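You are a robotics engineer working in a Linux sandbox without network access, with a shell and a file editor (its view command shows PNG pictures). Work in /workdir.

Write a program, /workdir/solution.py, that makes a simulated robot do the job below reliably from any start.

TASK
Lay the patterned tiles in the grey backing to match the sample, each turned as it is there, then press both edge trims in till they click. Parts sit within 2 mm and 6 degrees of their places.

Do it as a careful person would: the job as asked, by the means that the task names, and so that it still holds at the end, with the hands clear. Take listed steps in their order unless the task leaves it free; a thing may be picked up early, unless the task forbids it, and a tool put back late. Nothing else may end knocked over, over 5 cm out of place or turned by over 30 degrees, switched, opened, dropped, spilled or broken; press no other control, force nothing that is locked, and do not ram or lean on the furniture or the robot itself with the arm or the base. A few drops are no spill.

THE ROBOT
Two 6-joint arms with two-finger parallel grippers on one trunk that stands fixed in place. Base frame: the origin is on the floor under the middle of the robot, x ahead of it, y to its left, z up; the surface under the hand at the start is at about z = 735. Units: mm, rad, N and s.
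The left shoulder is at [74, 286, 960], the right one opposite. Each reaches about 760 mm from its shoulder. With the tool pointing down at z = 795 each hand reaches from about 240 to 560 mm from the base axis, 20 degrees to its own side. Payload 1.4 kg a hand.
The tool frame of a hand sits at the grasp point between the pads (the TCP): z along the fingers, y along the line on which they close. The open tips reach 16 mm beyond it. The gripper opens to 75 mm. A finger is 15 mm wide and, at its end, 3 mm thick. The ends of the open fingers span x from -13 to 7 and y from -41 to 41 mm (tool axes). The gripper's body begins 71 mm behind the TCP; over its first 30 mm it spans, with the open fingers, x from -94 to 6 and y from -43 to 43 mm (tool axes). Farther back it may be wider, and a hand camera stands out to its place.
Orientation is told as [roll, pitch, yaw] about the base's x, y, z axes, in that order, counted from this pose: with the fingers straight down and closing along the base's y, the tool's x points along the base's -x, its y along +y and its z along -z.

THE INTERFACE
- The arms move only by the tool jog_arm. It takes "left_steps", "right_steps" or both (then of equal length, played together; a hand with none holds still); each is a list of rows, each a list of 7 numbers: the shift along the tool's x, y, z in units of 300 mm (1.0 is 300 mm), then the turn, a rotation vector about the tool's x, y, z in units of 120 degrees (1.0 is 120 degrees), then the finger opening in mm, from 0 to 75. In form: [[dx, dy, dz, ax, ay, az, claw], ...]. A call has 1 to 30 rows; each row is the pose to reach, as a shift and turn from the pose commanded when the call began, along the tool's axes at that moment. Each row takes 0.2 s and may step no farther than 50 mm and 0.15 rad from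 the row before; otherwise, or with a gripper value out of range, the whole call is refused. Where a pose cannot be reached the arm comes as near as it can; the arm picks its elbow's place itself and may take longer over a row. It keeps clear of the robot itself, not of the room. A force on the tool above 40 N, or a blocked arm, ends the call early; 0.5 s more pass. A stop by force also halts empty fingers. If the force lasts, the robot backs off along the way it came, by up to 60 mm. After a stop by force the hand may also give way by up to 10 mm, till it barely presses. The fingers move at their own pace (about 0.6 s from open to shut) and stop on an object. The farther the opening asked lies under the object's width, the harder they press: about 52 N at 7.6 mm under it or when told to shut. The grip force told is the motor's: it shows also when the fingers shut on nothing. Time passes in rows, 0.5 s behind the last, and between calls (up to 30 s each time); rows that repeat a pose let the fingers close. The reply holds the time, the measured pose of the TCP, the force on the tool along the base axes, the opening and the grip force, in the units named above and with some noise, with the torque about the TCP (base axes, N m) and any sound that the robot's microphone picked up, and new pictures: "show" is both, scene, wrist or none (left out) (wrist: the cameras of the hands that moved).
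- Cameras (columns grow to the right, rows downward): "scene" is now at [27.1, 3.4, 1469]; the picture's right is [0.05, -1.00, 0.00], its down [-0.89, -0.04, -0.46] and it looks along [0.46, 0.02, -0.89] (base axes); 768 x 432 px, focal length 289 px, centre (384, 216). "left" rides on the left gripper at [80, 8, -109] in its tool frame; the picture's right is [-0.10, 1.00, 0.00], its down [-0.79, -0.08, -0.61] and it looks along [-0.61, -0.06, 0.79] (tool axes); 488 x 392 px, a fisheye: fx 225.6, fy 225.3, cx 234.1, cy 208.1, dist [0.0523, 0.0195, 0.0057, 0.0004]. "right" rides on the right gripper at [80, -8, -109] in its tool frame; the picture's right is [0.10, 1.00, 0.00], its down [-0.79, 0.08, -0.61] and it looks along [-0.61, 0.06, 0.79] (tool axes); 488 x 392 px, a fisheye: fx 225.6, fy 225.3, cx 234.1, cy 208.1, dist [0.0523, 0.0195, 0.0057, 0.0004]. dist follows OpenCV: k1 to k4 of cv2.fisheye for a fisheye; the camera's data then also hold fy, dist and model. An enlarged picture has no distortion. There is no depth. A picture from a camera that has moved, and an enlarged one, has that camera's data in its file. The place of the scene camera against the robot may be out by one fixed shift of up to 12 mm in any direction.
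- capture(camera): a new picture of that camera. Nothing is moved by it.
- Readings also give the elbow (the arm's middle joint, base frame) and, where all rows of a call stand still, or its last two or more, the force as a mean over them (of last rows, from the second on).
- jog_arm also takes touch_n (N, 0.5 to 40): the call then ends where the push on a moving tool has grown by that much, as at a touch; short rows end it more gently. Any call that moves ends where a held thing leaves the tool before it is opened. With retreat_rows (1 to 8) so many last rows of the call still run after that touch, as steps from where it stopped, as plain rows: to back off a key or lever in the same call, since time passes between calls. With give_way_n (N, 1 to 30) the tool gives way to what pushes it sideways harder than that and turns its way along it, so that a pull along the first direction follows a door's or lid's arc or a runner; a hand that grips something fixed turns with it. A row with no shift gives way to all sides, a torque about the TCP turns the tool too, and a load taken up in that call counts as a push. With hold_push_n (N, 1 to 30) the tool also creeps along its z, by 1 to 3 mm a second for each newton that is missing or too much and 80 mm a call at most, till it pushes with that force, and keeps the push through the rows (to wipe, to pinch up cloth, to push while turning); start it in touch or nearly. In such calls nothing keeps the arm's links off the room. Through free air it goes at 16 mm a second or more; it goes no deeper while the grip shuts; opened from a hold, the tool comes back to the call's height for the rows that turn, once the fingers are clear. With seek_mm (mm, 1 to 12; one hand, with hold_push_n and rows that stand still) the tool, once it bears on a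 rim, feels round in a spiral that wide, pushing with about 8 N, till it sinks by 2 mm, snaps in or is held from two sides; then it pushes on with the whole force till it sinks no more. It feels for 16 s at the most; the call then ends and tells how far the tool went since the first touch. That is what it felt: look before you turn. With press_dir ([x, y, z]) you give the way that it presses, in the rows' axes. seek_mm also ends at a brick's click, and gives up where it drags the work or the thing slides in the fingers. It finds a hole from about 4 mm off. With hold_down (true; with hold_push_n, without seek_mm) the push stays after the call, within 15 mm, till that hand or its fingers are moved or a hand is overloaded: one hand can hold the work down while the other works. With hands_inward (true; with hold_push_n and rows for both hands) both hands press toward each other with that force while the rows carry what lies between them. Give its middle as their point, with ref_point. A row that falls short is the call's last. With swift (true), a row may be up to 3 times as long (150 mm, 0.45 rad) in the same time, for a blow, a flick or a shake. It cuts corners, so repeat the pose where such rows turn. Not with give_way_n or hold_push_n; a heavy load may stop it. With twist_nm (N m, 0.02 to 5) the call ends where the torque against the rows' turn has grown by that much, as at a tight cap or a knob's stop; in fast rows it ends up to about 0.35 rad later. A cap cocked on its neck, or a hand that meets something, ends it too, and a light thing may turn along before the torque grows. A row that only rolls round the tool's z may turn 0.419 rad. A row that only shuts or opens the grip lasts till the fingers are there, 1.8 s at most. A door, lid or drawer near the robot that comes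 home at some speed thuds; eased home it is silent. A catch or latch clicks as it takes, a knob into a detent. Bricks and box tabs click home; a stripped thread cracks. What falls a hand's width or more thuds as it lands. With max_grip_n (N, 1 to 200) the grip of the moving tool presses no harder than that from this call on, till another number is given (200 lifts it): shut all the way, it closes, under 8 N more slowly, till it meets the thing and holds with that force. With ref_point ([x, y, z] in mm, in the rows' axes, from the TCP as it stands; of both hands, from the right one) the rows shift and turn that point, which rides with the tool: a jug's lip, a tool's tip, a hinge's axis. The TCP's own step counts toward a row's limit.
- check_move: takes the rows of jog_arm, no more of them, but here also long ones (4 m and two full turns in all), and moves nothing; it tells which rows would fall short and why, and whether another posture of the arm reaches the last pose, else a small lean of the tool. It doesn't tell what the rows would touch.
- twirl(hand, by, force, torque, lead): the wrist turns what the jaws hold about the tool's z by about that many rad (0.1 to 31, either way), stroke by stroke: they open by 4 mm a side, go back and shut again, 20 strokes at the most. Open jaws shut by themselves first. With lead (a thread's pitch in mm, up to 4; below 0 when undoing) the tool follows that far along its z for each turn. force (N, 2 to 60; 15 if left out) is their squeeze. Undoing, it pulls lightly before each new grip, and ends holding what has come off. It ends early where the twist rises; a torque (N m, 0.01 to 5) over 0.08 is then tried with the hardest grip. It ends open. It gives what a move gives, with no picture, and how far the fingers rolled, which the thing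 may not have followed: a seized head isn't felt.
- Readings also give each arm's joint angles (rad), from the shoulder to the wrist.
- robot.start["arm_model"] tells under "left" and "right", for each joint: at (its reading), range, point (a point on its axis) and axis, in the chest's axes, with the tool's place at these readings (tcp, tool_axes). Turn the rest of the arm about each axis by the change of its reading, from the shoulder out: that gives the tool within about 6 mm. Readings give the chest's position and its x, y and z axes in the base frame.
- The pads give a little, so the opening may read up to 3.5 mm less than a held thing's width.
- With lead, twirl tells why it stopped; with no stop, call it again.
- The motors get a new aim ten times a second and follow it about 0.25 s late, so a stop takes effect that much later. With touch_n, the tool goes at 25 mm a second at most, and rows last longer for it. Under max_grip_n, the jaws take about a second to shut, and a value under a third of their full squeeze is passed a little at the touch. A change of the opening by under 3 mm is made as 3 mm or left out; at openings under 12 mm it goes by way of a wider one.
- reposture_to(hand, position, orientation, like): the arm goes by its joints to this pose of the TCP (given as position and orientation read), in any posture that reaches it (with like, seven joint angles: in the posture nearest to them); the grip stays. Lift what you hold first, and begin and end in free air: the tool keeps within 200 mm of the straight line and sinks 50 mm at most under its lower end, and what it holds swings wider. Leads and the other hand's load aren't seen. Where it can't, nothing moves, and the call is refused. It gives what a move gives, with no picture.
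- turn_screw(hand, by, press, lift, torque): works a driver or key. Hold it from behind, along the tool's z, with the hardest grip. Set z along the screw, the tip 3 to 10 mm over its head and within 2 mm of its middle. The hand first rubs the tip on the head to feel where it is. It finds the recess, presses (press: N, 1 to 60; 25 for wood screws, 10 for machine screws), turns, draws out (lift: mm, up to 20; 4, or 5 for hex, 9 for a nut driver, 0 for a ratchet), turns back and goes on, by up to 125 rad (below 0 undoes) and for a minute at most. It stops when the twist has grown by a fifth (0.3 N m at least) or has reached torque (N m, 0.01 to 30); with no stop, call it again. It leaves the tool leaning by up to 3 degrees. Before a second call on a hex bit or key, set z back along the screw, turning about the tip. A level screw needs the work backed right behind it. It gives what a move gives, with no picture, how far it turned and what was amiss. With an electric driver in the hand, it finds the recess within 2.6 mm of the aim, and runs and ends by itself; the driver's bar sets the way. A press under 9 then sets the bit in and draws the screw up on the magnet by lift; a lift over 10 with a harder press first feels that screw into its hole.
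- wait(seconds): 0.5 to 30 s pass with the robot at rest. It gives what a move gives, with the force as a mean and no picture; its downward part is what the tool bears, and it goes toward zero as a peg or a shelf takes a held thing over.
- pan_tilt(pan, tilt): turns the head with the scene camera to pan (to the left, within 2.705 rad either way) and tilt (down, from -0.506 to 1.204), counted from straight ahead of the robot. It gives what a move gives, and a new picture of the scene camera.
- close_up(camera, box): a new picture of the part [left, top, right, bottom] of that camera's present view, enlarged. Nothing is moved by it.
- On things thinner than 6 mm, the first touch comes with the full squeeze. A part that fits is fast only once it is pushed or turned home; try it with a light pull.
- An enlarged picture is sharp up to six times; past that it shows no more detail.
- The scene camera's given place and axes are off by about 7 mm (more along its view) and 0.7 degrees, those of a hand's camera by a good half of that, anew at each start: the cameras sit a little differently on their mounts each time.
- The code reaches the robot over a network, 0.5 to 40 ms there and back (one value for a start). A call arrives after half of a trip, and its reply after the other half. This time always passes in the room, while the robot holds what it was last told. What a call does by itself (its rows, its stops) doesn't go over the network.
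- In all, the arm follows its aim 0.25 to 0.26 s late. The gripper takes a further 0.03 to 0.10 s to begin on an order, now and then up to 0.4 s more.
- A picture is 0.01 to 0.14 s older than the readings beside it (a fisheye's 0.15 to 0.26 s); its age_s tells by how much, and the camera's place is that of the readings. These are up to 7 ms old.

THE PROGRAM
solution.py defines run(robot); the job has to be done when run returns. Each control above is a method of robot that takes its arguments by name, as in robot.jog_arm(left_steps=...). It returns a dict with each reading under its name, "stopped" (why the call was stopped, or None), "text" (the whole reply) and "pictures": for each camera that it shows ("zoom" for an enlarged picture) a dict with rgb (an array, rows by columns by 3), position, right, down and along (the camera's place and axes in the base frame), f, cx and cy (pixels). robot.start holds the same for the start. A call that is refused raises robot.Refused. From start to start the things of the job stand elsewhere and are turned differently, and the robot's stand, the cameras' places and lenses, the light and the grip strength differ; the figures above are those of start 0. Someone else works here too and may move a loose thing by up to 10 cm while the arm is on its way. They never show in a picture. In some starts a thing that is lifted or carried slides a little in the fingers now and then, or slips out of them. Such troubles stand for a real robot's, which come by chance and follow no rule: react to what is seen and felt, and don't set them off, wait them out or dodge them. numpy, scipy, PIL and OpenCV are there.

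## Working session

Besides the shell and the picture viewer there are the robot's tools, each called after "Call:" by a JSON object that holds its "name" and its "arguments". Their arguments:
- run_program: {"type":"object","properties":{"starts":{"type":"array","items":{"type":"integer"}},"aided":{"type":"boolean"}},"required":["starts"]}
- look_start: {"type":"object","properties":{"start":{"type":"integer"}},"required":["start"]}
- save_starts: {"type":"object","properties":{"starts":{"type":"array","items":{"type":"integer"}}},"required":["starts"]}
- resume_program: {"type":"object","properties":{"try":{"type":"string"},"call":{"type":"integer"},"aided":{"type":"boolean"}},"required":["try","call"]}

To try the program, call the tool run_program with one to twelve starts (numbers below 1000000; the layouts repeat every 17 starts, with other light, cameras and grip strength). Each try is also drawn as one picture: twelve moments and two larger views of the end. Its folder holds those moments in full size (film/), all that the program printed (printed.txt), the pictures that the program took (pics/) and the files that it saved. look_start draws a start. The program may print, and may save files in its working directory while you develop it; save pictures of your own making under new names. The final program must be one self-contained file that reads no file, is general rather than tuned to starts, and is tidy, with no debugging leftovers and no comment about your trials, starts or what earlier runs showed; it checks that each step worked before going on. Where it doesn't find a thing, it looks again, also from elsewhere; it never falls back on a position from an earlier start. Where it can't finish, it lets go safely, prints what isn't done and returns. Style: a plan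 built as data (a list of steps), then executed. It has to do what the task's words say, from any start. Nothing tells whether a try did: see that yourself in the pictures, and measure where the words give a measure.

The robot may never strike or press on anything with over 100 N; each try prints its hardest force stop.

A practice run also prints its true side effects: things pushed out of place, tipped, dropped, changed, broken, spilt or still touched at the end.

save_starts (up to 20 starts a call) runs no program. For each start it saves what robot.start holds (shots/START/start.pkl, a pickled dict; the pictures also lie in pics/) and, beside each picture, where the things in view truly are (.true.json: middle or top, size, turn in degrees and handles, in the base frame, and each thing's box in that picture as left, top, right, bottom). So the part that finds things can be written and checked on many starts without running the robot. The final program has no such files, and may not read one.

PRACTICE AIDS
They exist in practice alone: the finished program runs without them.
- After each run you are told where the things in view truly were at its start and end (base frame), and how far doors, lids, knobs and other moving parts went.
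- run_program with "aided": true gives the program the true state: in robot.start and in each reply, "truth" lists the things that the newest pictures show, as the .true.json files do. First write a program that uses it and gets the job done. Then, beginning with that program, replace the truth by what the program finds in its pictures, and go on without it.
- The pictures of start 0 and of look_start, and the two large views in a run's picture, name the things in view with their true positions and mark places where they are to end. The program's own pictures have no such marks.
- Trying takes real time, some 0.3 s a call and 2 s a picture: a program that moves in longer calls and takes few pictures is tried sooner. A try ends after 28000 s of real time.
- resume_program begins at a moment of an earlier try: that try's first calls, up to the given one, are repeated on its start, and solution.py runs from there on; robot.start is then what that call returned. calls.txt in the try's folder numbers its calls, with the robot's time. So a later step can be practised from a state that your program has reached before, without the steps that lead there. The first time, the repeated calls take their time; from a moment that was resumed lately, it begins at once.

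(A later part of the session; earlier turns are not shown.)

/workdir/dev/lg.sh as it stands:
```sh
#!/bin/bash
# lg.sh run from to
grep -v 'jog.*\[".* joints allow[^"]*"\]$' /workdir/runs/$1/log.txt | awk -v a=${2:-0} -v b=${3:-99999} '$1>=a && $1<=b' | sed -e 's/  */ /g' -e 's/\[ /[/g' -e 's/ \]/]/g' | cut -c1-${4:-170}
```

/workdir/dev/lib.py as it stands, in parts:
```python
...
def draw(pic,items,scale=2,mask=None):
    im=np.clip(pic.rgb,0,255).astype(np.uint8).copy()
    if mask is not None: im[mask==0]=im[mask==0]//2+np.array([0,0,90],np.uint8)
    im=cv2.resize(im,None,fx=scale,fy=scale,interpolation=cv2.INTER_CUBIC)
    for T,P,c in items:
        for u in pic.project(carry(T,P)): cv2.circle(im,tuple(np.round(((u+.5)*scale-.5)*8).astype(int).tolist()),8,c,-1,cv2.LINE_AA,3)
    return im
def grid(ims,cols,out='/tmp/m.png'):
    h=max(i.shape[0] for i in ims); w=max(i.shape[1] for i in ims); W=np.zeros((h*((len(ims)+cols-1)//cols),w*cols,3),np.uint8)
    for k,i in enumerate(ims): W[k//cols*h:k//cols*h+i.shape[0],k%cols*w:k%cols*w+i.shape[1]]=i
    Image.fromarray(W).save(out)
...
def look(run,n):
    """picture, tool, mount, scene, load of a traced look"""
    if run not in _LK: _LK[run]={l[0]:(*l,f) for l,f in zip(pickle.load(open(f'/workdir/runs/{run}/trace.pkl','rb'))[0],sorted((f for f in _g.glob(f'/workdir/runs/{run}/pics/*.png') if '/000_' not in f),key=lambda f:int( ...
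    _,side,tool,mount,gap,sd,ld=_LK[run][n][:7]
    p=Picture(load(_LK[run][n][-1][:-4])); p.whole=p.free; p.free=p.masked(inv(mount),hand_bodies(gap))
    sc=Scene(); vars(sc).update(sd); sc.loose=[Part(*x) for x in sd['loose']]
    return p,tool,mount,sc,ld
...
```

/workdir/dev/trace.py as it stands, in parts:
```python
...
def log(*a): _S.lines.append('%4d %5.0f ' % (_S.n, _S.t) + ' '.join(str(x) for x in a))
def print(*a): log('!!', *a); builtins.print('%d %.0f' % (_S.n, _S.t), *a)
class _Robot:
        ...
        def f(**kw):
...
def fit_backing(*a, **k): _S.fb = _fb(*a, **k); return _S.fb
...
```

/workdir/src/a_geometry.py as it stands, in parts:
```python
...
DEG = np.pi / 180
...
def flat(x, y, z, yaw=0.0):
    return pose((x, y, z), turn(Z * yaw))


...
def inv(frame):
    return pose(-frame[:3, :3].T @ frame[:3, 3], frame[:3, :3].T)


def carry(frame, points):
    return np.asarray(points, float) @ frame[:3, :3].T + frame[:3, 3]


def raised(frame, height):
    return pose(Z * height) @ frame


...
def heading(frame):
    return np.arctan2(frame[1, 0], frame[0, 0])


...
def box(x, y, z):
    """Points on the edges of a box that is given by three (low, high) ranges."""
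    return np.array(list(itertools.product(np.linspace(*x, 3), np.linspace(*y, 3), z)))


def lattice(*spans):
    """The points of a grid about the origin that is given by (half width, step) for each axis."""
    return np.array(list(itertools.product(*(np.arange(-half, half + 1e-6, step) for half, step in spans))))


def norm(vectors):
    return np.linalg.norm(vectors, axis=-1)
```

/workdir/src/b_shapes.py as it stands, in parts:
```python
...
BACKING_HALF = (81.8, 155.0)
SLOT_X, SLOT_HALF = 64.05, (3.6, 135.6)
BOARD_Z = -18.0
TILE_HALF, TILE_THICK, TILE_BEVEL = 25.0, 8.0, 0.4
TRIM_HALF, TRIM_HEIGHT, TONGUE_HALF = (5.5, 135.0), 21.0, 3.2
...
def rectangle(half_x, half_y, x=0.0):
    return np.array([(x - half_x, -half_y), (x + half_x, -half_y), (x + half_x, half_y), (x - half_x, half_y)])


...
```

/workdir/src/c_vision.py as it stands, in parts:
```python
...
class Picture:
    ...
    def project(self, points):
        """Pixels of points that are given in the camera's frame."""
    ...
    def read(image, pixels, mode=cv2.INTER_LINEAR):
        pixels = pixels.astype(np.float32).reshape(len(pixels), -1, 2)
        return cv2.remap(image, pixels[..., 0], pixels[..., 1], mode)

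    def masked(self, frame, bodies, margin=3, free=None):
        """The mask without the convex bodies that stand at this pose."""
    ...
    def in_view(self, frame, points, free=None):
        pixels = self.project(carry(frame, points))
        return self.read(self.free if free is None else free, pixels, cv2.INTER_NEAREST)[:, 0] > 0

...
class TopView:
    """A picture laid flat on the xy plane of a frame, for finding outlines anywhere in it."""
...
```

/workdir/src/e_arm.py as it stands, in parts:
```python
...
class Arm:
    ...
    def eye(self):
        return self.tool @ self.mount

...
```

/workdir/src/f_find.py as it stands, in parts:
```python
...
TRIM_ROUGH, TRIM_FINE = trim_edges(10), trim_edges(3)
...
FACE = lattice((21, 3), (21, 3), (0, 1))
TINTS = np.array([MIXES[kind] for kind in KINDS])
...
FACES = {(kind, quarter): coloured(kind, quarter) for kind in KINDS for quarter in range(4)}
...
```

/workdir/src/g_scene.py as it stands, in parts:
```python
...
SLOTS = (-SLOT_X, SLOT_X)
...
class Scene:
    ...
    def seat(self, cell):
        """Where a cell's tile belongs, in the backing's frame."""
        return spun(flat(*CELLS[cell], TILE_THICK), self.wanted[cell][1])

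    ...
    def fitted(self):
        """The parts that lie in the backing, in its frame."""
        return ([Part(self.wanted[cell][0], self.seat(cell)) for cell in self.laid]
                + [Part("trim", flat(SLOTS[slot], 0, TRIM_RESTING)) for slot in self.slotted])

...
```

```bash
cd /workdir; dev/lg.sh 014_start17 432 460 150 | grep -v " kit "; echo; dev/lg.sh 014_start19 468 495 150 | grep -v " kit "; echo; grep -n "TRUTH alu" runs/017_start39/log.txt; cat dev/p2.py; cat dev/jogs.py; python3 dev/jogs.py 017_start39 460 470
```

```text
 443 548 close trimfit 0.75 n154 [179.1 -57.1 -8.2 -0.7 0.2 177.5]
 445 551 jog right F [-1.2 0.2 -1.4] gap 0.0 ['stopped in row 7 (right hand): the held thing left the tool; the commanded pose is now the measured one
 445 551 TRUTH aluminium edge trim [593. -33. 758.] -92.0 13
 445 551 !! stand the far trim in its slot: the right arm stopped: stopped in row 7 (right hand): the held thing left the tool; the commanded pose is 
 445 551 recover
 451 561 scan right [52. -164. 138.] missing {} loose 1
 451 561 take trim [180. -58. 3.] right flip 0 pitch 20 roll 14

 478 632 close trimfit 0.88 n162 [132.3 -47.7 -13.7 0.8 -0.6 -3.9]
 481 636 jog left F [0.9 0. -0.9] gap 0.0 ['stopped in row 8 (left hand): the held thing left the tool; the commanded pose is now the measured one']
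 481 636 TRUTH aluminium edge trim [543. 75. 762.] -94.0 2
 481 636 !! stand the far trim in its slot: the left arm stopped: stopped in row 8 (left hand): the held thing left the tool; the commanded pose is no
 481 636 recover
 487 646 scan left [60. 22. 140.] missing {} loose 1
 487 646 take trim [129. -58. 3.] left flip 2 pitch 20 roll 0

381: 570   752       TRUTH aluminium edge trim [401.  25. 770.] -90.0 0
exec(open('/workdir/dev/lib.py').read())
W=[('blue',3),('yellow',1),('green',1),('yellow',2),('blue',2),('yellow',3),('blue',1),('green',3),('blue',0),('yellow',0)]
class R: pass
def mk(s):
    r=R(); r.start=pickle.load(open(f'shots/{s}/start.pkl','rb')); j=Job(r)
    TT=truth(s); b=np.array([t for t in TT if 'backing' in t['name']][0]['centre'])*[1,1,0]+[0,0,765]
    for a in j.arms.values(): a.base=pose(-b)
    T0=truth(11); sc=j.scene; sc.wanted=W; sc.sample=EASEL
    sc.loose=[Part(t['name'].split()[0],flat(*(np.array(t['centre'])-[365,25,761]),(t['yaw']+90*('blue' in t['name']))*DEG)) for t in T0 if 'patterned' in t['name']]
    tr=[Part('trim',flat(*(np.array(t['centre'])-b)[:2],3,wrap((t['yaw']+90)*DEG,np.pi))) for t in TT if 'trim' in t['name']]
    if len(tr)<2: tr=[Part('trim',flat(x,0,3)) for x in(130,175)]
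    sc.loose+=tr
    return j,b
def ang(g): 
    return '%s%d'%(g.side[0],round((np.pi-tilt(g.frame))/DEG))
if __name__=='__main__':
  for s in(0,1,2,3,4,5,6,7,8,9,10):
    j,b=mk(s); sc=j.scene; o=[]; t0=time.time()
    for cell in(0,5,1,6,2,7,3,8,4,9):
        j.planner.tried.clear()
        while cell not in sc.laid:
            m=j.planner.tile_move(cell); sc.loose.remove(m.tile)
            if m.spot is None: sc.laid.add(m.cell)
            else: sc.loose.append(Part(m.tile.kind,m.spot))
            o.append('%d:%s%s'%(m.cell,ang(m.grip),'' if m.spot is None else '>%s'%m.spot[:2,3]))
    t1=time.time()
    for slot in(0,1):
        j.planner.tried.clear()
        m=j.planner.trim_move(slot); sc.loose.remove(m.trim); sc.slotted.add(slot)
        g=j.planner.touch('p',flat(SLOTS[slot],0,15.5),TOUCH_GRIPS,m.grip.side)
        o.append('| x%.0f %s h%.0f lean%s off%.0f press %s'%(m.trim.frame[0,3],m.grip.side[0],heading(m.place)/DEG,((m.place@m.grip.frame)[:2,2]/-DEG).round(),carry(m.grip.frame,(0,0,16))[1],ang(g)))
    o.append('push:'+' '.join(''.join(ang(j.planner.touch(str((c,q)),spun(flat(*CELLS[c],9),q)@pose(-X*30),PUSH_GRIPS,'left')) for q in range(4)) for c in (0,4,5,9)))
    if 0: pass
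    print(s,b[:2],'%.1f %.1f'%(t1-t0,time.time()-t1),' '.join(o))
    o=[]
    for name,L,base in(('F',FIRST_VIEWS,1),('Sa',SAMPLE_VIEWS,0),('Su',SURVEY_VIEWS,0),('Se',SEARCH_VIEWS,0),('C',CHECK_VIEWS,0)):
      for side in SIDES:
        a=j.arms[side]; q=[]
        for v in L:
            T=view(side,*v); T=a.base@T if base else T; T2=a.within_reach(T)
            q.append('X' if a.room(T2)<0 else 'S' if sc.near_sample(carry(T2,HAND_POINTS)) else '%.0f'%norm((T2-T)[:3,3]))
        o.append(name+side[0]+':'+','.join(q))
    print('     ',' '.join(o))
exec(open('dev/lib.py').read())
import sys
run=sys.argv[1]; a,b=int(sys.argv[2]),int(sys.argv[3])
looks,states,jogs,refits=pickle.load(open(f'runs/{run}/trace.pkl','rb'))
for j in jogs:
    if a<=j[0]<=b: print(j)
(460, 'left', 2, [588.3, 74.2, 769.5], array([-3.2,  1.4,  0.7]), 26.9)
(461, 'left', 2, [588.7, 74.2, 769.2], array([0.4, 0.2, 0.1]), 26.9)
(462, 'left', 2, [588.6, 74.1, 771.3], array([-1.3, -0.2,  0. ]), 26.9)
(463, 'left', 3, [588.1, 74.3, 771.7], array([ 1.7, -0.3, -0.4]), 10.1)
(464, 'left', 9, [581.9, 77.4, 800.6], array([ 2. , -0.5, -2. ]), 10.1)
(466, 'left', 6, [577.8, 78.8, 830.1], array([ 2. , -0.7, -0.9]), 10.1)
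(467, 'left', 15, [393.7, 74.0, 833.5], array([ 3.1, -1.6, -0.3]), 0.0)
(468, 'left', 2, [393.9, 74.5, 833.2], array([0.1, 0.6, 0.4]), 0.0)
(469, 'left', 3, [393.9, 74.5, 833.2], array([ 0.6,  0.2, -0.4]), 0.0)
(470, 'left', 3, [393.1, 75.4, 836.1], array([ 0.2, -0.5, -1.2]), 0.0)
```

```bash
cd /workdir; cat dev/show.py; python3 - <<'E'
exec(open('dev/lib.py').read())
ims=[]
for n in (472,474,476,482,486,507):
    p,tool,mount,sc,ld=look('017_start39',n)
    ims.append(draw(p,[],1))
grid(ims,3)
E
```

```text
exec(open('dev/lib.py').read())
run=sys.argv[1]; ims=[]
for n in sys.argv[3:]:
    p,tool,mount,sc,ld=look(run,int(n)); im=np.clip(p.rgb,0,255).astype(np.uint8); s=520/im.shape[1]; im=cv2.resize(im,None,fx=s,fy=s,interpolation=cv2.INTER_AREA if s<1 else cv2.INTER_CUBIC); cv2.putText(im,n,(5,20),0,.7,(255,0,0),2); ims.append(im)
grid(ims,int(sys.argv[2]))
```

View /tmp/m.png

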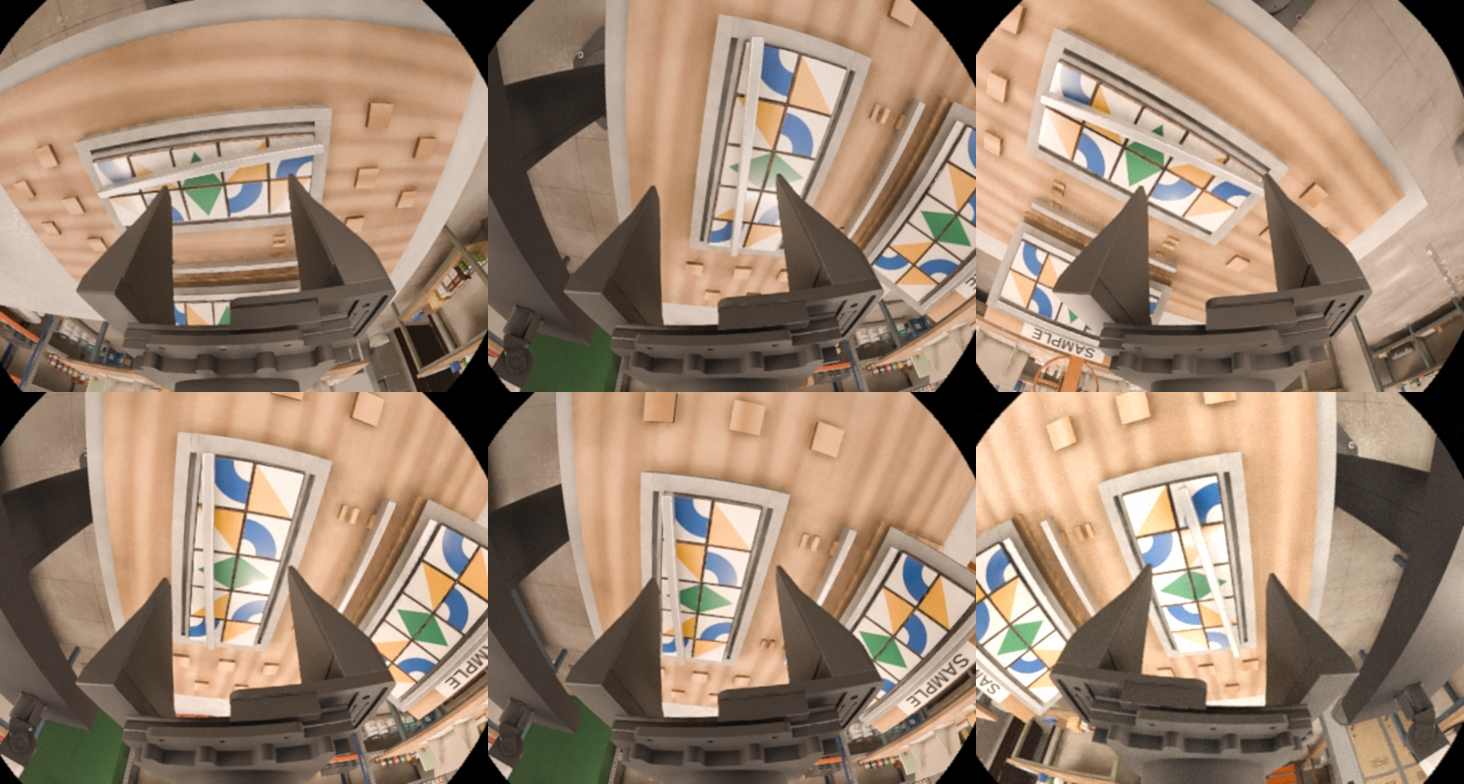

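```bash
cd /workdir; cat > dev/band.py <<'E'
exec(open('/workdir/dev/lib.py').read())
def pieces(x, y, z, n=8):
    ys=np.linspace(*y,n+1); return [box(x,(a,b),z) for a,b in zip(ys,ys[1:])]
def evidence(p,kit,sc):
    outside=p.masked(kit,pieces((-81.8,81.8),(-155,155),(BOARD_Z,0)),1,np.ones_like(p.free))
    inner=p.masked(kit,pieces((-52,52),(-133,133),(8,))+sum([pieces((x-2,x+2),(-134,134),(0,)) for k,x in enumerate(SLOTS) if k not in sc.slotted],[]),0,np.ones_like(p.free))
    rim=(outside==0)&(inner>0)
    rgb=p.rgb; level=rgb.mean(2); tint=rgb/(level[...,None]+1)
    ref=np.median(rgb[rim&(p.free>0)],axis=0)
    d=norm(tint-ref/ref.mean())
    grey=(d<0.09)&(level>0.8*ref.mean())
    E=np.where(grey,1.0*~rim,-2.0)*p.free
    for part in sc.fitted():
        if part.kind=='trim': E=E*p.masked(kit@part.frame,part.bodies,2)
    return E.astype(np.float32),d,rim
if __name__=='__main__':
    ims=[]
    for n in map(int,sys.argv[2:]):
        p,tool,mount,sc,ld=look(sys.argv[1],n)
        fit=fit_backing(p,inv(tool@mount)@sc.kit,sc.fitted())
        E,d,rim=evidence(p,fit.frame,sc)
        im=np.clip(p.rgb,0,255).astype(np.uint8); im[E>0]=(0,255,0); im[E<0]//=2
        ims.append(im); print(n,fit.support)
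    grid(ims,3)
E
python3 dev/band.py 017_start39 472 474 476 482 486 507
```

```text
472 0.8073248407643312
474 0.9213649851632048
476 0.8305555555555556
482 0.9120734908136483
486 0.9348148148148148
507 0.925575101488498
```

View /tmp/m.png

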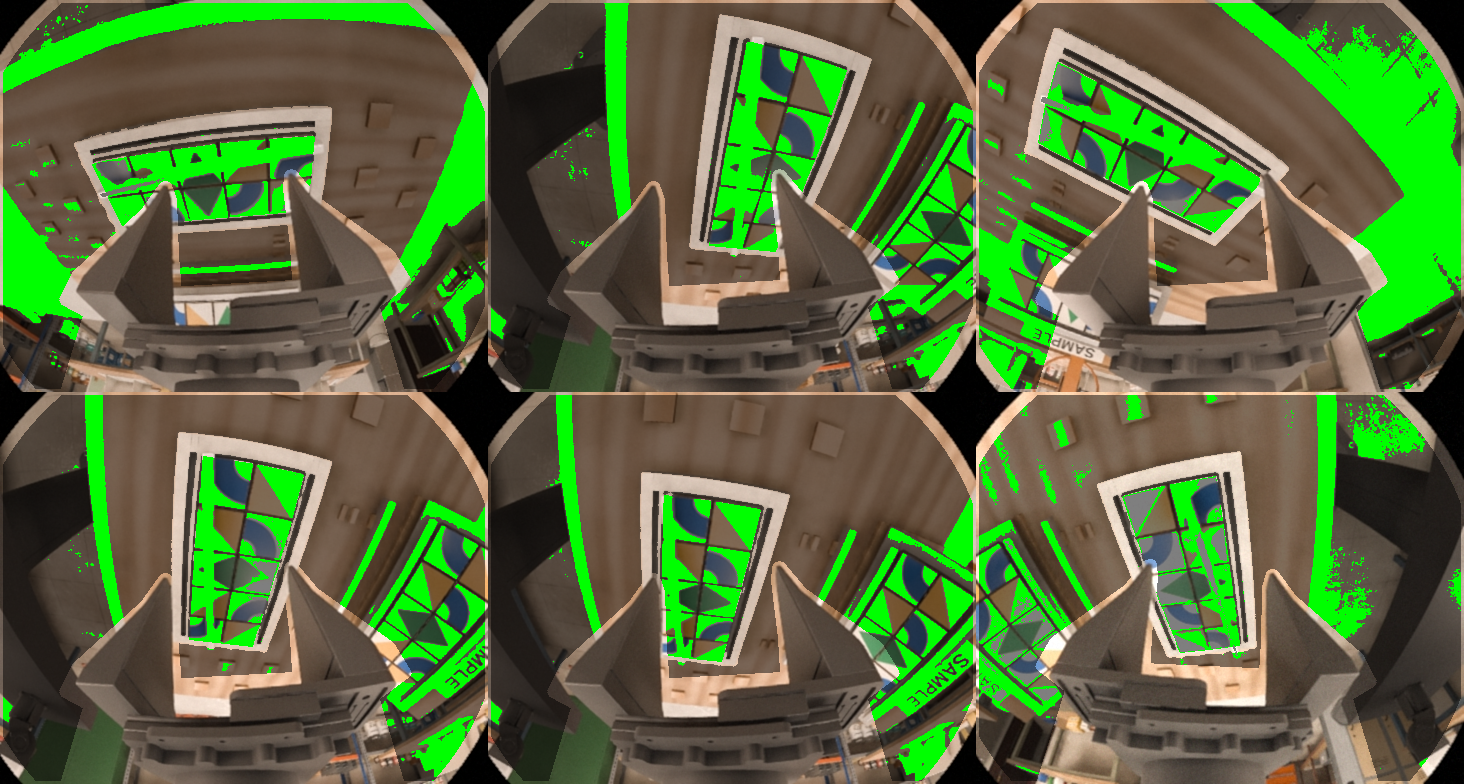

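```bash
cd /workdir; cat > dev/band.py <<'E'
exec(open('/workdir/dev/lib.py').read())
def slabs(x, y, z):
    """A long box, cut into short ones, whose edges a fisheye hardly bends."""
    cuts = np.linspace(*y, 7)
    return [box(x, pair, z) for pair in zip(cuts, cuts[1:])]
BACKING_PIECES = slabs((-BACKING_HALF[0], BACKING_HALF[0]), (-BACKING_HALF[1], BACKING_HALF[1]), (BOARD_Z, 0))
PATTERNED = slabs((-52, 52), (-133, 133), (TILE_THICK,)) + slabs((-SLOT_X-2, -SLOT_X+2), (-134, 134), (0,)) + slabs((SLOT_X-2, SLOT_X+2), (-134, 134), (0,))
def search_fallen_trim(picture, kit, free):
    rim = picture.masked(kit, PATTERNED, 0, free) > picture.masked(kit, BACKING_PIECES, 1, free)
    relative = picture.rgb / np.median(picture.rgb[rim], axis=0)
    level = relative.mean(axis=2, keepdims=True)
    grey = np.all((relative / (level + 0.01)) @ TINTS.T < (0.25, 0.12, 0.08), axis=2) & (level[..., 0] > 0.8)
    plane = raised(np.eye(4), TILE_THICK + TRIM_HEIGHT)
    view = TopView(picture, kit @ plane, (-120, 120), (-230, 230), 1.0, free)
    xs, ys = np.meshgrid(np.arange(-120,120,1.0), np.arange(-230,230,1.0), indexing="ij")
    pixels = picture.project(carry(kit@plane, np.stack([xs, ys, 0 * xs], -1)))
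    evidence = picture.read((np.where(grey, ~rim, -2.0)*free).astype(np.float32), pixels)
    best=(-9,)
    for yaw in np.arange(-25, 25.1, 0.5) * DEG:
        band = np.zeros((141, 281), np.float32)
        corners = carry(flat(70, 140, 0, yaw), np.c_[rectangle(4, 133), np.zeros(4)])
        cv2.fillConvexPoly(band, np.round(corners[:, 1::-1]).astype(np.int32), 1)
        total, seen = (cv2.filter2D(image, -1, band / band.sum(), borderType=cv2.BORDER_CONSTANT) for image in (evidence, view.free))
        score = total / np.maximum(seen, 0.7)
        i, j = np.unravel_index(score.argmax(), score.shape)
        if score[i,j]>best[0]: best=(score[i,j], flat(i-120,j-230,29,yaw))
    return best
if __name__=='__main__':
  import re
  for run in sys.argv[1:]:
    L=open(f'runs/{run}/log.txt').read().split('\n')
    ns=[int(l.split()[0]) for l in L if '    kit ' in l]
    t0=[int(l.split()[0]) for l in L if 'STEP check the tiles' in l]
    if not t0: continue
    o=[]
    for n in [n for n in ns if n>t0[0]]:
        p,tool,mount,sc,ld=look(run,n)
        if ld: continue
        fit=fit_backing(p,inv(tool@mount)@sc.kit,sc.fitted())
        if fit.support<0.72 or fit.count<100: continue
        free=p.free
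        for part in sc.fitted():
            if part.kind=='trim': free=p.masked(fit.frame@part.frame,part.bodies,2,free)
        t=time.time(); s,f=search_fallen_trim(p,fit.frame,free)
        o.append('%d:%.2f'%(n,s)+('(%.0f %.0f %.1f)'%(f[0,3],f[1,3],heading(f)/DEG) if s>0.2 else ''))
    print(run,'%.1f'%(time.time()-t),' '.join(o))
E
python3 dev/band.py 017_start{39,29,30,31,32,35,36,37,38,40}
```

```text
017_start39 0.8 447:0.70(101 37 0.5) 449:0.83(108 2 0.0) 451:0.67(-51 0 0.5) 453:0.35(-18 3 -1.0) 458:0.79(-112 -112 -22.5) 472:0.92(-35 4 8.0) 474:0.92(-32 11 7.0) 476:0.99(-36 14 8.0) 478:0.84(-34 16 5.5) 480:0.63(-35 19 4.0) 482:0.92(-31 5 6.5) 484:0.69(-38 94 6.0) 486:0.93(-30 5 6.0) 488:0.61(49 21 1.5) 490:0.89(-45 18 -3.0) 492:0.96(-35 44 1.5) 494:0.93(-33 14 7.5) 496:0.88(-31 8 7.0) 498:0.92(-32 4 7.0) 500:0.87(-31 8 7.0) 503:0.92(-32 3 6.0) 505:0.54(-28 -21 1.0) 507:0.94(-31 -1 6.5) 509:0.72(-30 -21 8.0) 511:0.94(-31 -3 6.0) 513:0.90(96 -148 -2.5) 515:1.00(-34 -19 8.0) 517:1.00(-32 -74 6.0) 519:0.94(-32 4 6.0) 521:1.00(-34 11 7.0) 523:0.94(-32 0 6.5) 525:1.00(-30 6 5.0) 529:0.74(-111 -116 -19.0) 533:0.91(-90 -88 -25.0) 582:0.86(-33 15 5.5) 584:1.00(-116 106 2.0) 586:0.91(-31 6 6.5) 588:0.70(-41 123 5.5) 590:0.94(-33 15 8.0) 592:0.64(48 20 0.5) 594:0.94(-37 9 4.0) 596:0.95(-36 14 8.5) 598:0.92(-32 12 7.5) 600:0.94(-31 7 6.0) 602:0.93(-31 4 7.0) 604:0.91(-31 12 7.0) 607:0.91(-31 3 5.5) 609:0.96(-116 -148 0.5) 611:0.95(-32 2 6.5) 613:0.69(-29 -22 8.0) 615:0.94(-31 -4 6.5) 617:0.94(96 -115 1.0) 619:1.00(-35 -19 4.5) 621:1.00(-29 -75 4.5) 623:0.94(-31 4 6.0) 625:1.00(-34 11 7.0) 627:0.94(-32 1 6.0) 629:1.00(-33 4 7.0) 635:0.81(-35 12 5.0) 637:1.00(-116 142 3.5) 639:0.91(-31 10 6.5) 641:0.75(-40 123 5.5) 643:0.94(-33 17 8.0) 645:0.66(49 20 1.5) 647:0.98(-39 73 4.5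) 649:0.95(-35 13 8.0) 651:0.92(-32 12 7.5) 653:0.89(-31 8 6.5) 655:0.92(-31 4 6.5) 657:0.85(-31 9 7.0) 660:0.91(-31 2 6.0) 662:0.96(-116 -151 1.0) 664:0.94(-31 -2 6.0) 666:0.67(85 -186 -8.0) 668:0.95(-31 -3 6.0) 670:0.97(96 -129 0.5) 672:1.00(-34 -18 5.5) 674:1.00(-31 -75 4.5) 676:0.94(-31 4 6.0) 678:1.00(-34 12 7.0) 680:0.94(-32 0 6.0) 682:1.00(-31 8 5.5) 688:0.79(-36 18 5.0) 690:1.00(-114 78 2.0) 692:0.91(-32 15 7.0) 694:0.77(-33 20 4.0) 696:0.93(-30 5 6.0) 698:0.65(48 20 0.5) 700:0.93(-38 9 4.0) 702:0.96(91 -163 -1.5) 704:0.92(-32 12 7.5) 706:0.90(-31 8 6.5) 708:0.92(-31 4 6.5) 710:0.91(-31 11 7.0) 713:0.92(-32 2 6.5) 715:0.93(-116 -146 1.0) 717:0.94(-31 -2 6.0) 719:0.69(-29 -22 8.0) 721:0.94(-31 -4 6.0) 723:0.93(96 -129 1.5) 725:1.00(-37 -18 4.5) 727:1.00(-32 -74 7.5) 729:0.94(-32 4 5.5) 731:1.00(-34 20 6.5) 733:0.95(-32 1 6.0) 735:1.00(-33 5 7.0) 741:0.82(-34 15 5.0) 743:1.00(-116 106 2.0) 745:0.92(-31 5 6.5) 747:0.74(-40 122 5.5) 749:0.93(-30 5 6.0) 751:0.62(49 20 1.5) 753:0.92(-36 4 3.0) 755:0.95(-35 13 6.0) 757:0.92(-32 13 7.5) 759:0.89(-31 12 7.0) 761:0.92(-32 10 7.0) 763:0.86(-31 8 7.0) 766:0.91(-32 2 6.0) 768:1.00(-114 -129 3.5) 770:0.95(-31 -1 6.5) 772:0.69(-29 -22 8.0) 774:0.94(-31 -5 6.5) 776:0.93(95 -171 -2.0) 778:1.00(-30 -17 7.0) 780:1.00(-29 -75 7.0) 782:0.94(-31 3 6.0) 784:1.00(-33 4 7.0) 786:0.94(-31 -1 6.5) 788:1.00(-32 3 6.5) 794:0.82(-34 13 5.0) 796:0.99(-117 125 1.5) 798:0.92(-31 5 6.5) 800:0.76(-33 15 3.5) 802:0.93(-31 6 6.5) 804:0.65(106 110 -4.0) 806:0.93(-37 9 4.0) 808:0.95(-35 11 8.0) 810:0.92(-32 14 7.5) 812:0.89(-31 8 7.0) 814:0.92(-32 11 7.0) 816:0.86(-31 12 7.0) 819:0.92(-32 2 6.0) 823:0.94(-32 2 6.0) 825:0.68(-29 -21 8.0) 827:0.94(-31 -5 6.5) 829:0.95(94 -97 1.0) 831:1.00(-36 -18 4.5) 833:1.00(-27 -74 5.0) 835:0.94(-32 4 5.5) 837:1.00(-33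 8 7.0) 839:0.94(-32 1 6.0) 841:1.00(-29 5 4.5) 847:0.78(-35 12 5.0) 849:1.00(-116 134 3.5) 851:0.92(-31 9 6.5) 853:0.71(-38 95 6.0) 855:0.93(-33 17 8.0) 857:0.67(48 20 0.5) 859:0.92(-37 6 4.0) 861:0.95(-35 14 6.0) 863:0.93(-32 13 7.5) 865:0.89(-31 8 7.0) 867:0.93(-31 4 6.5) 869:0.83(-30 8 7.0) 872:0.92(-31 1 5.5) 876:0.94(-31 -2 6.0) 878:0.68(-29 -22 8.0) 880:0.93(-31 -4 6.5) 882:0.92(94 -178 -1.0) 884:1.00(-36 -20 5.5) 886:1.00(-29 -74 4.5) 888:0.94(-32 4 6.0) 890:1.00(-35 16 7.5) 892:0.94(-32 0 6.0) 894:1.00(-33 6 7.0) 900:0.81(-34 10 5.0) 902:1.00(-117 123 1.5) 904:0.92(-31 5 6.5) 906:0.70(-38 103 5.0) 908:0.93(-30 5 6.0) 910:0.64(48 21 0.5) 912:0.94(-38 11 4.0) 914:0.96(-35 14 8.0) 916:0.93(-32 13 7.5) 918:0.90(-31 9 7.0) 920:0.92(-31 4 6.5) 922:0.86(-31 12 7.0) 925:0.91(-32 3 6.0) 927:0.96(-116 -138 1.5) 929:0.94(-31 -2 6.0) 931:0.86(83 -189 -8.0) 933:0.95(-31 -6 6.0) 935:0.91(95 -127 0.5) 937:1.00(-33 -20 8.0) 939:1.00(-27 -76 4.5) 941:0.94(-32 4 6.0) 943:1.00(-33 7 7.0) 945:0.94(-31 -1 6.0) 947:1.00(-30 3 5.0) 953:0.82(-34 11 5.0) 955:1.00(-116 103 2.0) 957:0.93(-31 6 6.5) 959:0.79(-32 19 4.5) 961:0.93(-33 16 8.0) 963:0.64(49 21 1.5) 965:0.94(-40 74 4.0) 967:0.96(-36 86 0.5) 969:0.92(-32 13 7.5) 971:0.89(-31 9 7.0) 973:0.92(-32 11 7.0) 975:0.82(-30 9 7.5) 978:0.92(-32 3 6.0) 980:0.91(-116 -138 1.0) 982:0.94(-32 1 6.5) 984:0.71(-30 -21 8.0) 986:0.94(-31 -3 6.5) 988:0.95(95 -127 0.5) 990:1.00(-36 -18 6.0) 992:1.00(-27 -71 6.5) 994:0.94(-32 3 6.0) 996:1.00(-34 12 7.0) 998:0.95(-32 0 6.5) 1000:1.00(-33 2 7.0)
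017_start29 0.8 363:0.53(106 15 -0.5) 365:0.78(-16 1 -1.0) 368:0.70(-120 -199 -15.0) 410:0.26(60 1 1.0) 412:0.37(61 -2 0.0) 455:0.34(-48 3 0.0)
017_start30 0.8 322:0.57(110 -43 8.0) 324:0.77(-15 2 -4.0) 328:0.76(-117 -196 -15.5) 368:0.29(60 1 0.5) 370:0.43(-2 165 1.0) 421:0.34(-49 4 0.0)
017_start31 0.8 328:0.53(106 14 -0.5) 330:0.82(107 2 -0.5) 334:0.57(-2 9 0.5) 336:0.53(18 -87 1.5) 490:0.48(-61 -7 1.5) 498:0.35(-62 -9 1.5) 513:0.22(-64 -10 1.5) 520:0.39(33 -12 13.0) 532:0.79(96 -40 0.0) 536:0.65(91 -46 0.0) 551:0.12 553:0.06 555:0.15 561:0.34(-19 -131 -20.0) 563:0.24(56 4 -2.0) 565:0.51(-120 -160 -21.5) 611:0.34(-48 3 0.5) 613:0.58(1 -43 -17.0)
017_start32 0.9 349:0.41(106 8 -0.5) 351:0.82(108 2 0.0) 353:0.48(-20 1 0.0) 356:0.40(-14 99 1.0) 397:0.34(68 1 1.5) 399:0.79(-111 -186 -20.0) 438:0.34(-48 4 0.0) 440:0.40(-45 -7 0.0)
017_start35 0.9 349:0.40(36 5 -1.5) 351:0.53(2 -42 -19.0) 354:1.00(-82 -23 2.0) 356:1.00(-63 -140 -3.5) 402:0.51(86 -150 -3.5) 405:0.34(14 -34 -25.0) 490:0.36(-49 -6 0.5)
017_start36 0.9 399:0.91(109 -24 -4.0) 401:0.57(-60 36 0.0) 404:0.30(-63 45 -1.0) 445:0.51(61 81 -0.5) 447:0.77(-116 -176 -19.0) 498:0.37(-49 4 0.0)
017_start37 0.9 415:0.43(36 4 0.0) 417:0.73(106 2 -1.5) 419:0.49(-21 62 -1.0) 424:0.48(-14 104 0.0) 476:0.94(-66 -94 1.5) 479:0.89(-72 -65 -21.5) 524:0.36(35 4 -1.5) 526:0.57(2 -43 -15.5)
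017_start38 0.9 377:0.66(104 14 -0.5) 379:0.44(-16 33 -0.5) 381:0.73(-114 -120 -21.5) 429:0.14 432:0.53(-91 -55 24.5) 481:0.29(-51 -6 0.0)
017_start40 0.9 408:0.51(106 13 -0.5) 410:0.75(109 2 0.0) 412:0.54(-22 28 -0.5) 414:0.51(-15 76 -1.0) 462:0.37(-84 -132 0.0) 465:0.76(-116 -154 -19.0) 512:0.47(-48 2 -8.0)
```

```bash
cd /workdir; cat > dev/band.py <<'E'
exec(open('/workdir/dev/lib.py').read())
RIM = lattice((75, 150), (150, 5), (0, 1))
def fit_fallen_trim(picture, kit, marks, guess, spread):
    def shades(points):
        points = points[picture.in_view(kit, points)]
        return points, picture.read(picture.rgb, picture.project(carry(kit, points)))[:, 0]
    marks, shade = shades(marks)
    shade /= np.median(shades(RIM)[1], axis=0)
    level = shade.mean(axis=1)
    grey = (level > 0.8) & np.all(shade @ TINTS.T < np.outer(level, (0.25, 0.12, 0.08)), axis=1)
    eye = inv(kit)[:3, 3]
    spots = carry(inv(guess), eye + (marks - eye) * ((guess[2, 3] - eye[2]) / (marks[:, 2:] - eye[2])))
    poses = lattice((spread, 1), (12 * DEG, 0.5 * DEG))
    inside = (np.abs(spots[:, 0] + np.outer(poses[:, 1], spots[:, 1]) - poses[:, :1]) < 4.5) & (np.abs(spots[:, 1]) < 115)
    scores = inside @ np.where(grey, 1, -2)
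    x,yaw=poses[scores.argmax()]
    return scores.max(), inside[scores.argmax()].sum(), guess@flat(x,0,0,yaw)
def marks(sc):
    strips=[x+d for k,x in enumerate(SLOTS) if k not in sc.slotted for d in (-1.5,1.5)]+[s*x for s in (-1,1) for x in range(85,101,3)]
    return np.concatenate([carry(sc.seat(c),FACE[FACES[sc.wanted[c][0],0]>0]) for c in sc.laid]+[lattice((0,1),(132,3),(0,1))+X*x for x in strips])
if __name__=='__main__':
  for run in sys.argv[1:]:
    L=open(f'runs/{run}/log.txt').read().split('\n')
    ns=[int(l.split()[0]) for l in L if '    kit ' in l]
    t0=[int(l.split()[0]) for l in L if 'STEP check the tiles' in l]
    o=[]
    for n in [n for n in ns if t0[0]<n<(526 if '39' in run else 9999)]:
        p,tool,mount,sc,ld=look(run,n)
        if ld or len(sc.laid)<10: continue
        fit=fit_backing(p,inv(tool@mount)@sc.kit,sc.fitted())
        if fit.support<0.72 or fit.count<100: continue
        s,c,f=fit_fallen_trim(p,fit.frame,marks(sc),flat(0,0,29),85)
        o.append('%d:%d/%d'%(n,s,c)+('(%.0f %.1f)'%(f[0,3],heading(f)/DEG) if s>15 else ''))
    print(run[-2:],' '.join(o))
E
python3 dev/band.py 017_start{39,29,30,31,32,35,36,37,38,40}
```

```text
39 447:42/54(-45 8.0) 449:0/0 451:22/37(-49 0.5) 453:29/41(-19 -0.5) 458:81/87(-12 -2.5) 472:111/111(-32 5.5) 474:86/89(-31 5.5) 476:115/115(-32 5.5) 478:43/49(-32 5.0) 480:30/30(-32 5.0) 482:74/74(-30 6.0) 484:16/16(-27 6.5) 486:67/67(-30 6.0) 488:0/0 490:87/99(-45 -4.0) 492:107/110(-34 3.5) 494:96/96(-31 6.0) 496:29/29(-31 6.0) 498:83/86(-31 5.5) 500:25/25(-30 6.5) 503:103/103(-31 5.5) 505:49/52(-25 0.5) 507:96/102(-31 5.5) 509:50/50(-30 6.0) 511:90/93(-30 5.5) 513:26/26(27 11.5) 515:110/110(-33 5.0) 517:144/144(-33 4.0) 519:120/123(-31 5.5) 521:134/134(-25 1.5) 523:115/115(-32 5.5) 525:123/141(-20 -0.5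)
29 363:0/0 365:57/66(-17 -0.5) 368:73/97(-13 -3.5) 410:82/85(-43 1.5) 412:207/207(-40 0.0) 455:0/0
30 322:21/45(53 0.5) 324:65/77(-17 -1.0) 328:76/97(-11 -4.0) 368:91/91(-43 1.0) 370:251/278(-41 0.0) 421:0/0
31 328:2/11 330:1/67 334:67/130(-1 -1.0) 336:6/63 490:24/24(-74 9.0) 498:24/27(-74 9.5) 513:39/84(19 0.0) 520:43/73(13 1.0) 532:0/0 536:0/0 551:21/21(-38 2.5) 553:6/6 555:41/41(-43 -1.0) 561:0/0 563:130/133(-42 -0.5) 565:252/252(-35 -0.5) 611:4/76 613:3/69
32 349:0/0 351:0/0 353:1/40 356:27/69(-14 0.0) 397:175/178(-37 -1.0) 399:15/15 438:1/7 440:0/0
35 349:6/6 351:1/1 354:15/24 356:120/120(-13 0.0) 402:0/0 405:34/43(15 7.0) 490:0/0
36 399:0/0 401:19/28(-67 8.0) 404:28/28(23 -1.5) 445:147/147(-42 1.5) 447:194/194(-35 0.0) 498:0/0
37 415:8/8 417:24/69(12 -12.0) 419:0/0 424:34/64(-14 -0.5) 476:145/145(-33 0.0) 479:95/101(-18 -2.0) 524:33/78(29 -12.0) 526:30/69(12 -12.0)
38 377:0/0 379:36/54(-17 0.0) 381:92/110(-11 -1.5) 429:46/46(-35 3.5) 432:183/201(-12 0.0) 481:0/0
40 408:12/24 410:0/0 412:25/46(-24 -1.0) 414:85/127(-22 0.0) 462:126/147(-41 -0.5) 465:149/149(-30 -0.5) 512:15/75
```

```bash
cd /workdir; python3 - <<'E'
exec(open('dev/band.py').read().split("if __name__")[0])
ims=[]
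for run,n in (('29',412),('35',356),('38',432),('29',368),('39',521),('39',525)):
    p,tool,mount,sc,ld=look('017_start'+run,n)
    fit=fit_backing(p,inv(tool@mount)@sc.kit,sc.fitted())
    s,c,f=fit_fallen_trim(p,fit.frame,marks(sc),flat(0,0,29),85)
    ims.append(draw(p,[(fit.frame@f,TRIM_ROUGH.points,(255,0,0))],1))
grid(ims,3)
E
```

```text
(no output)
```

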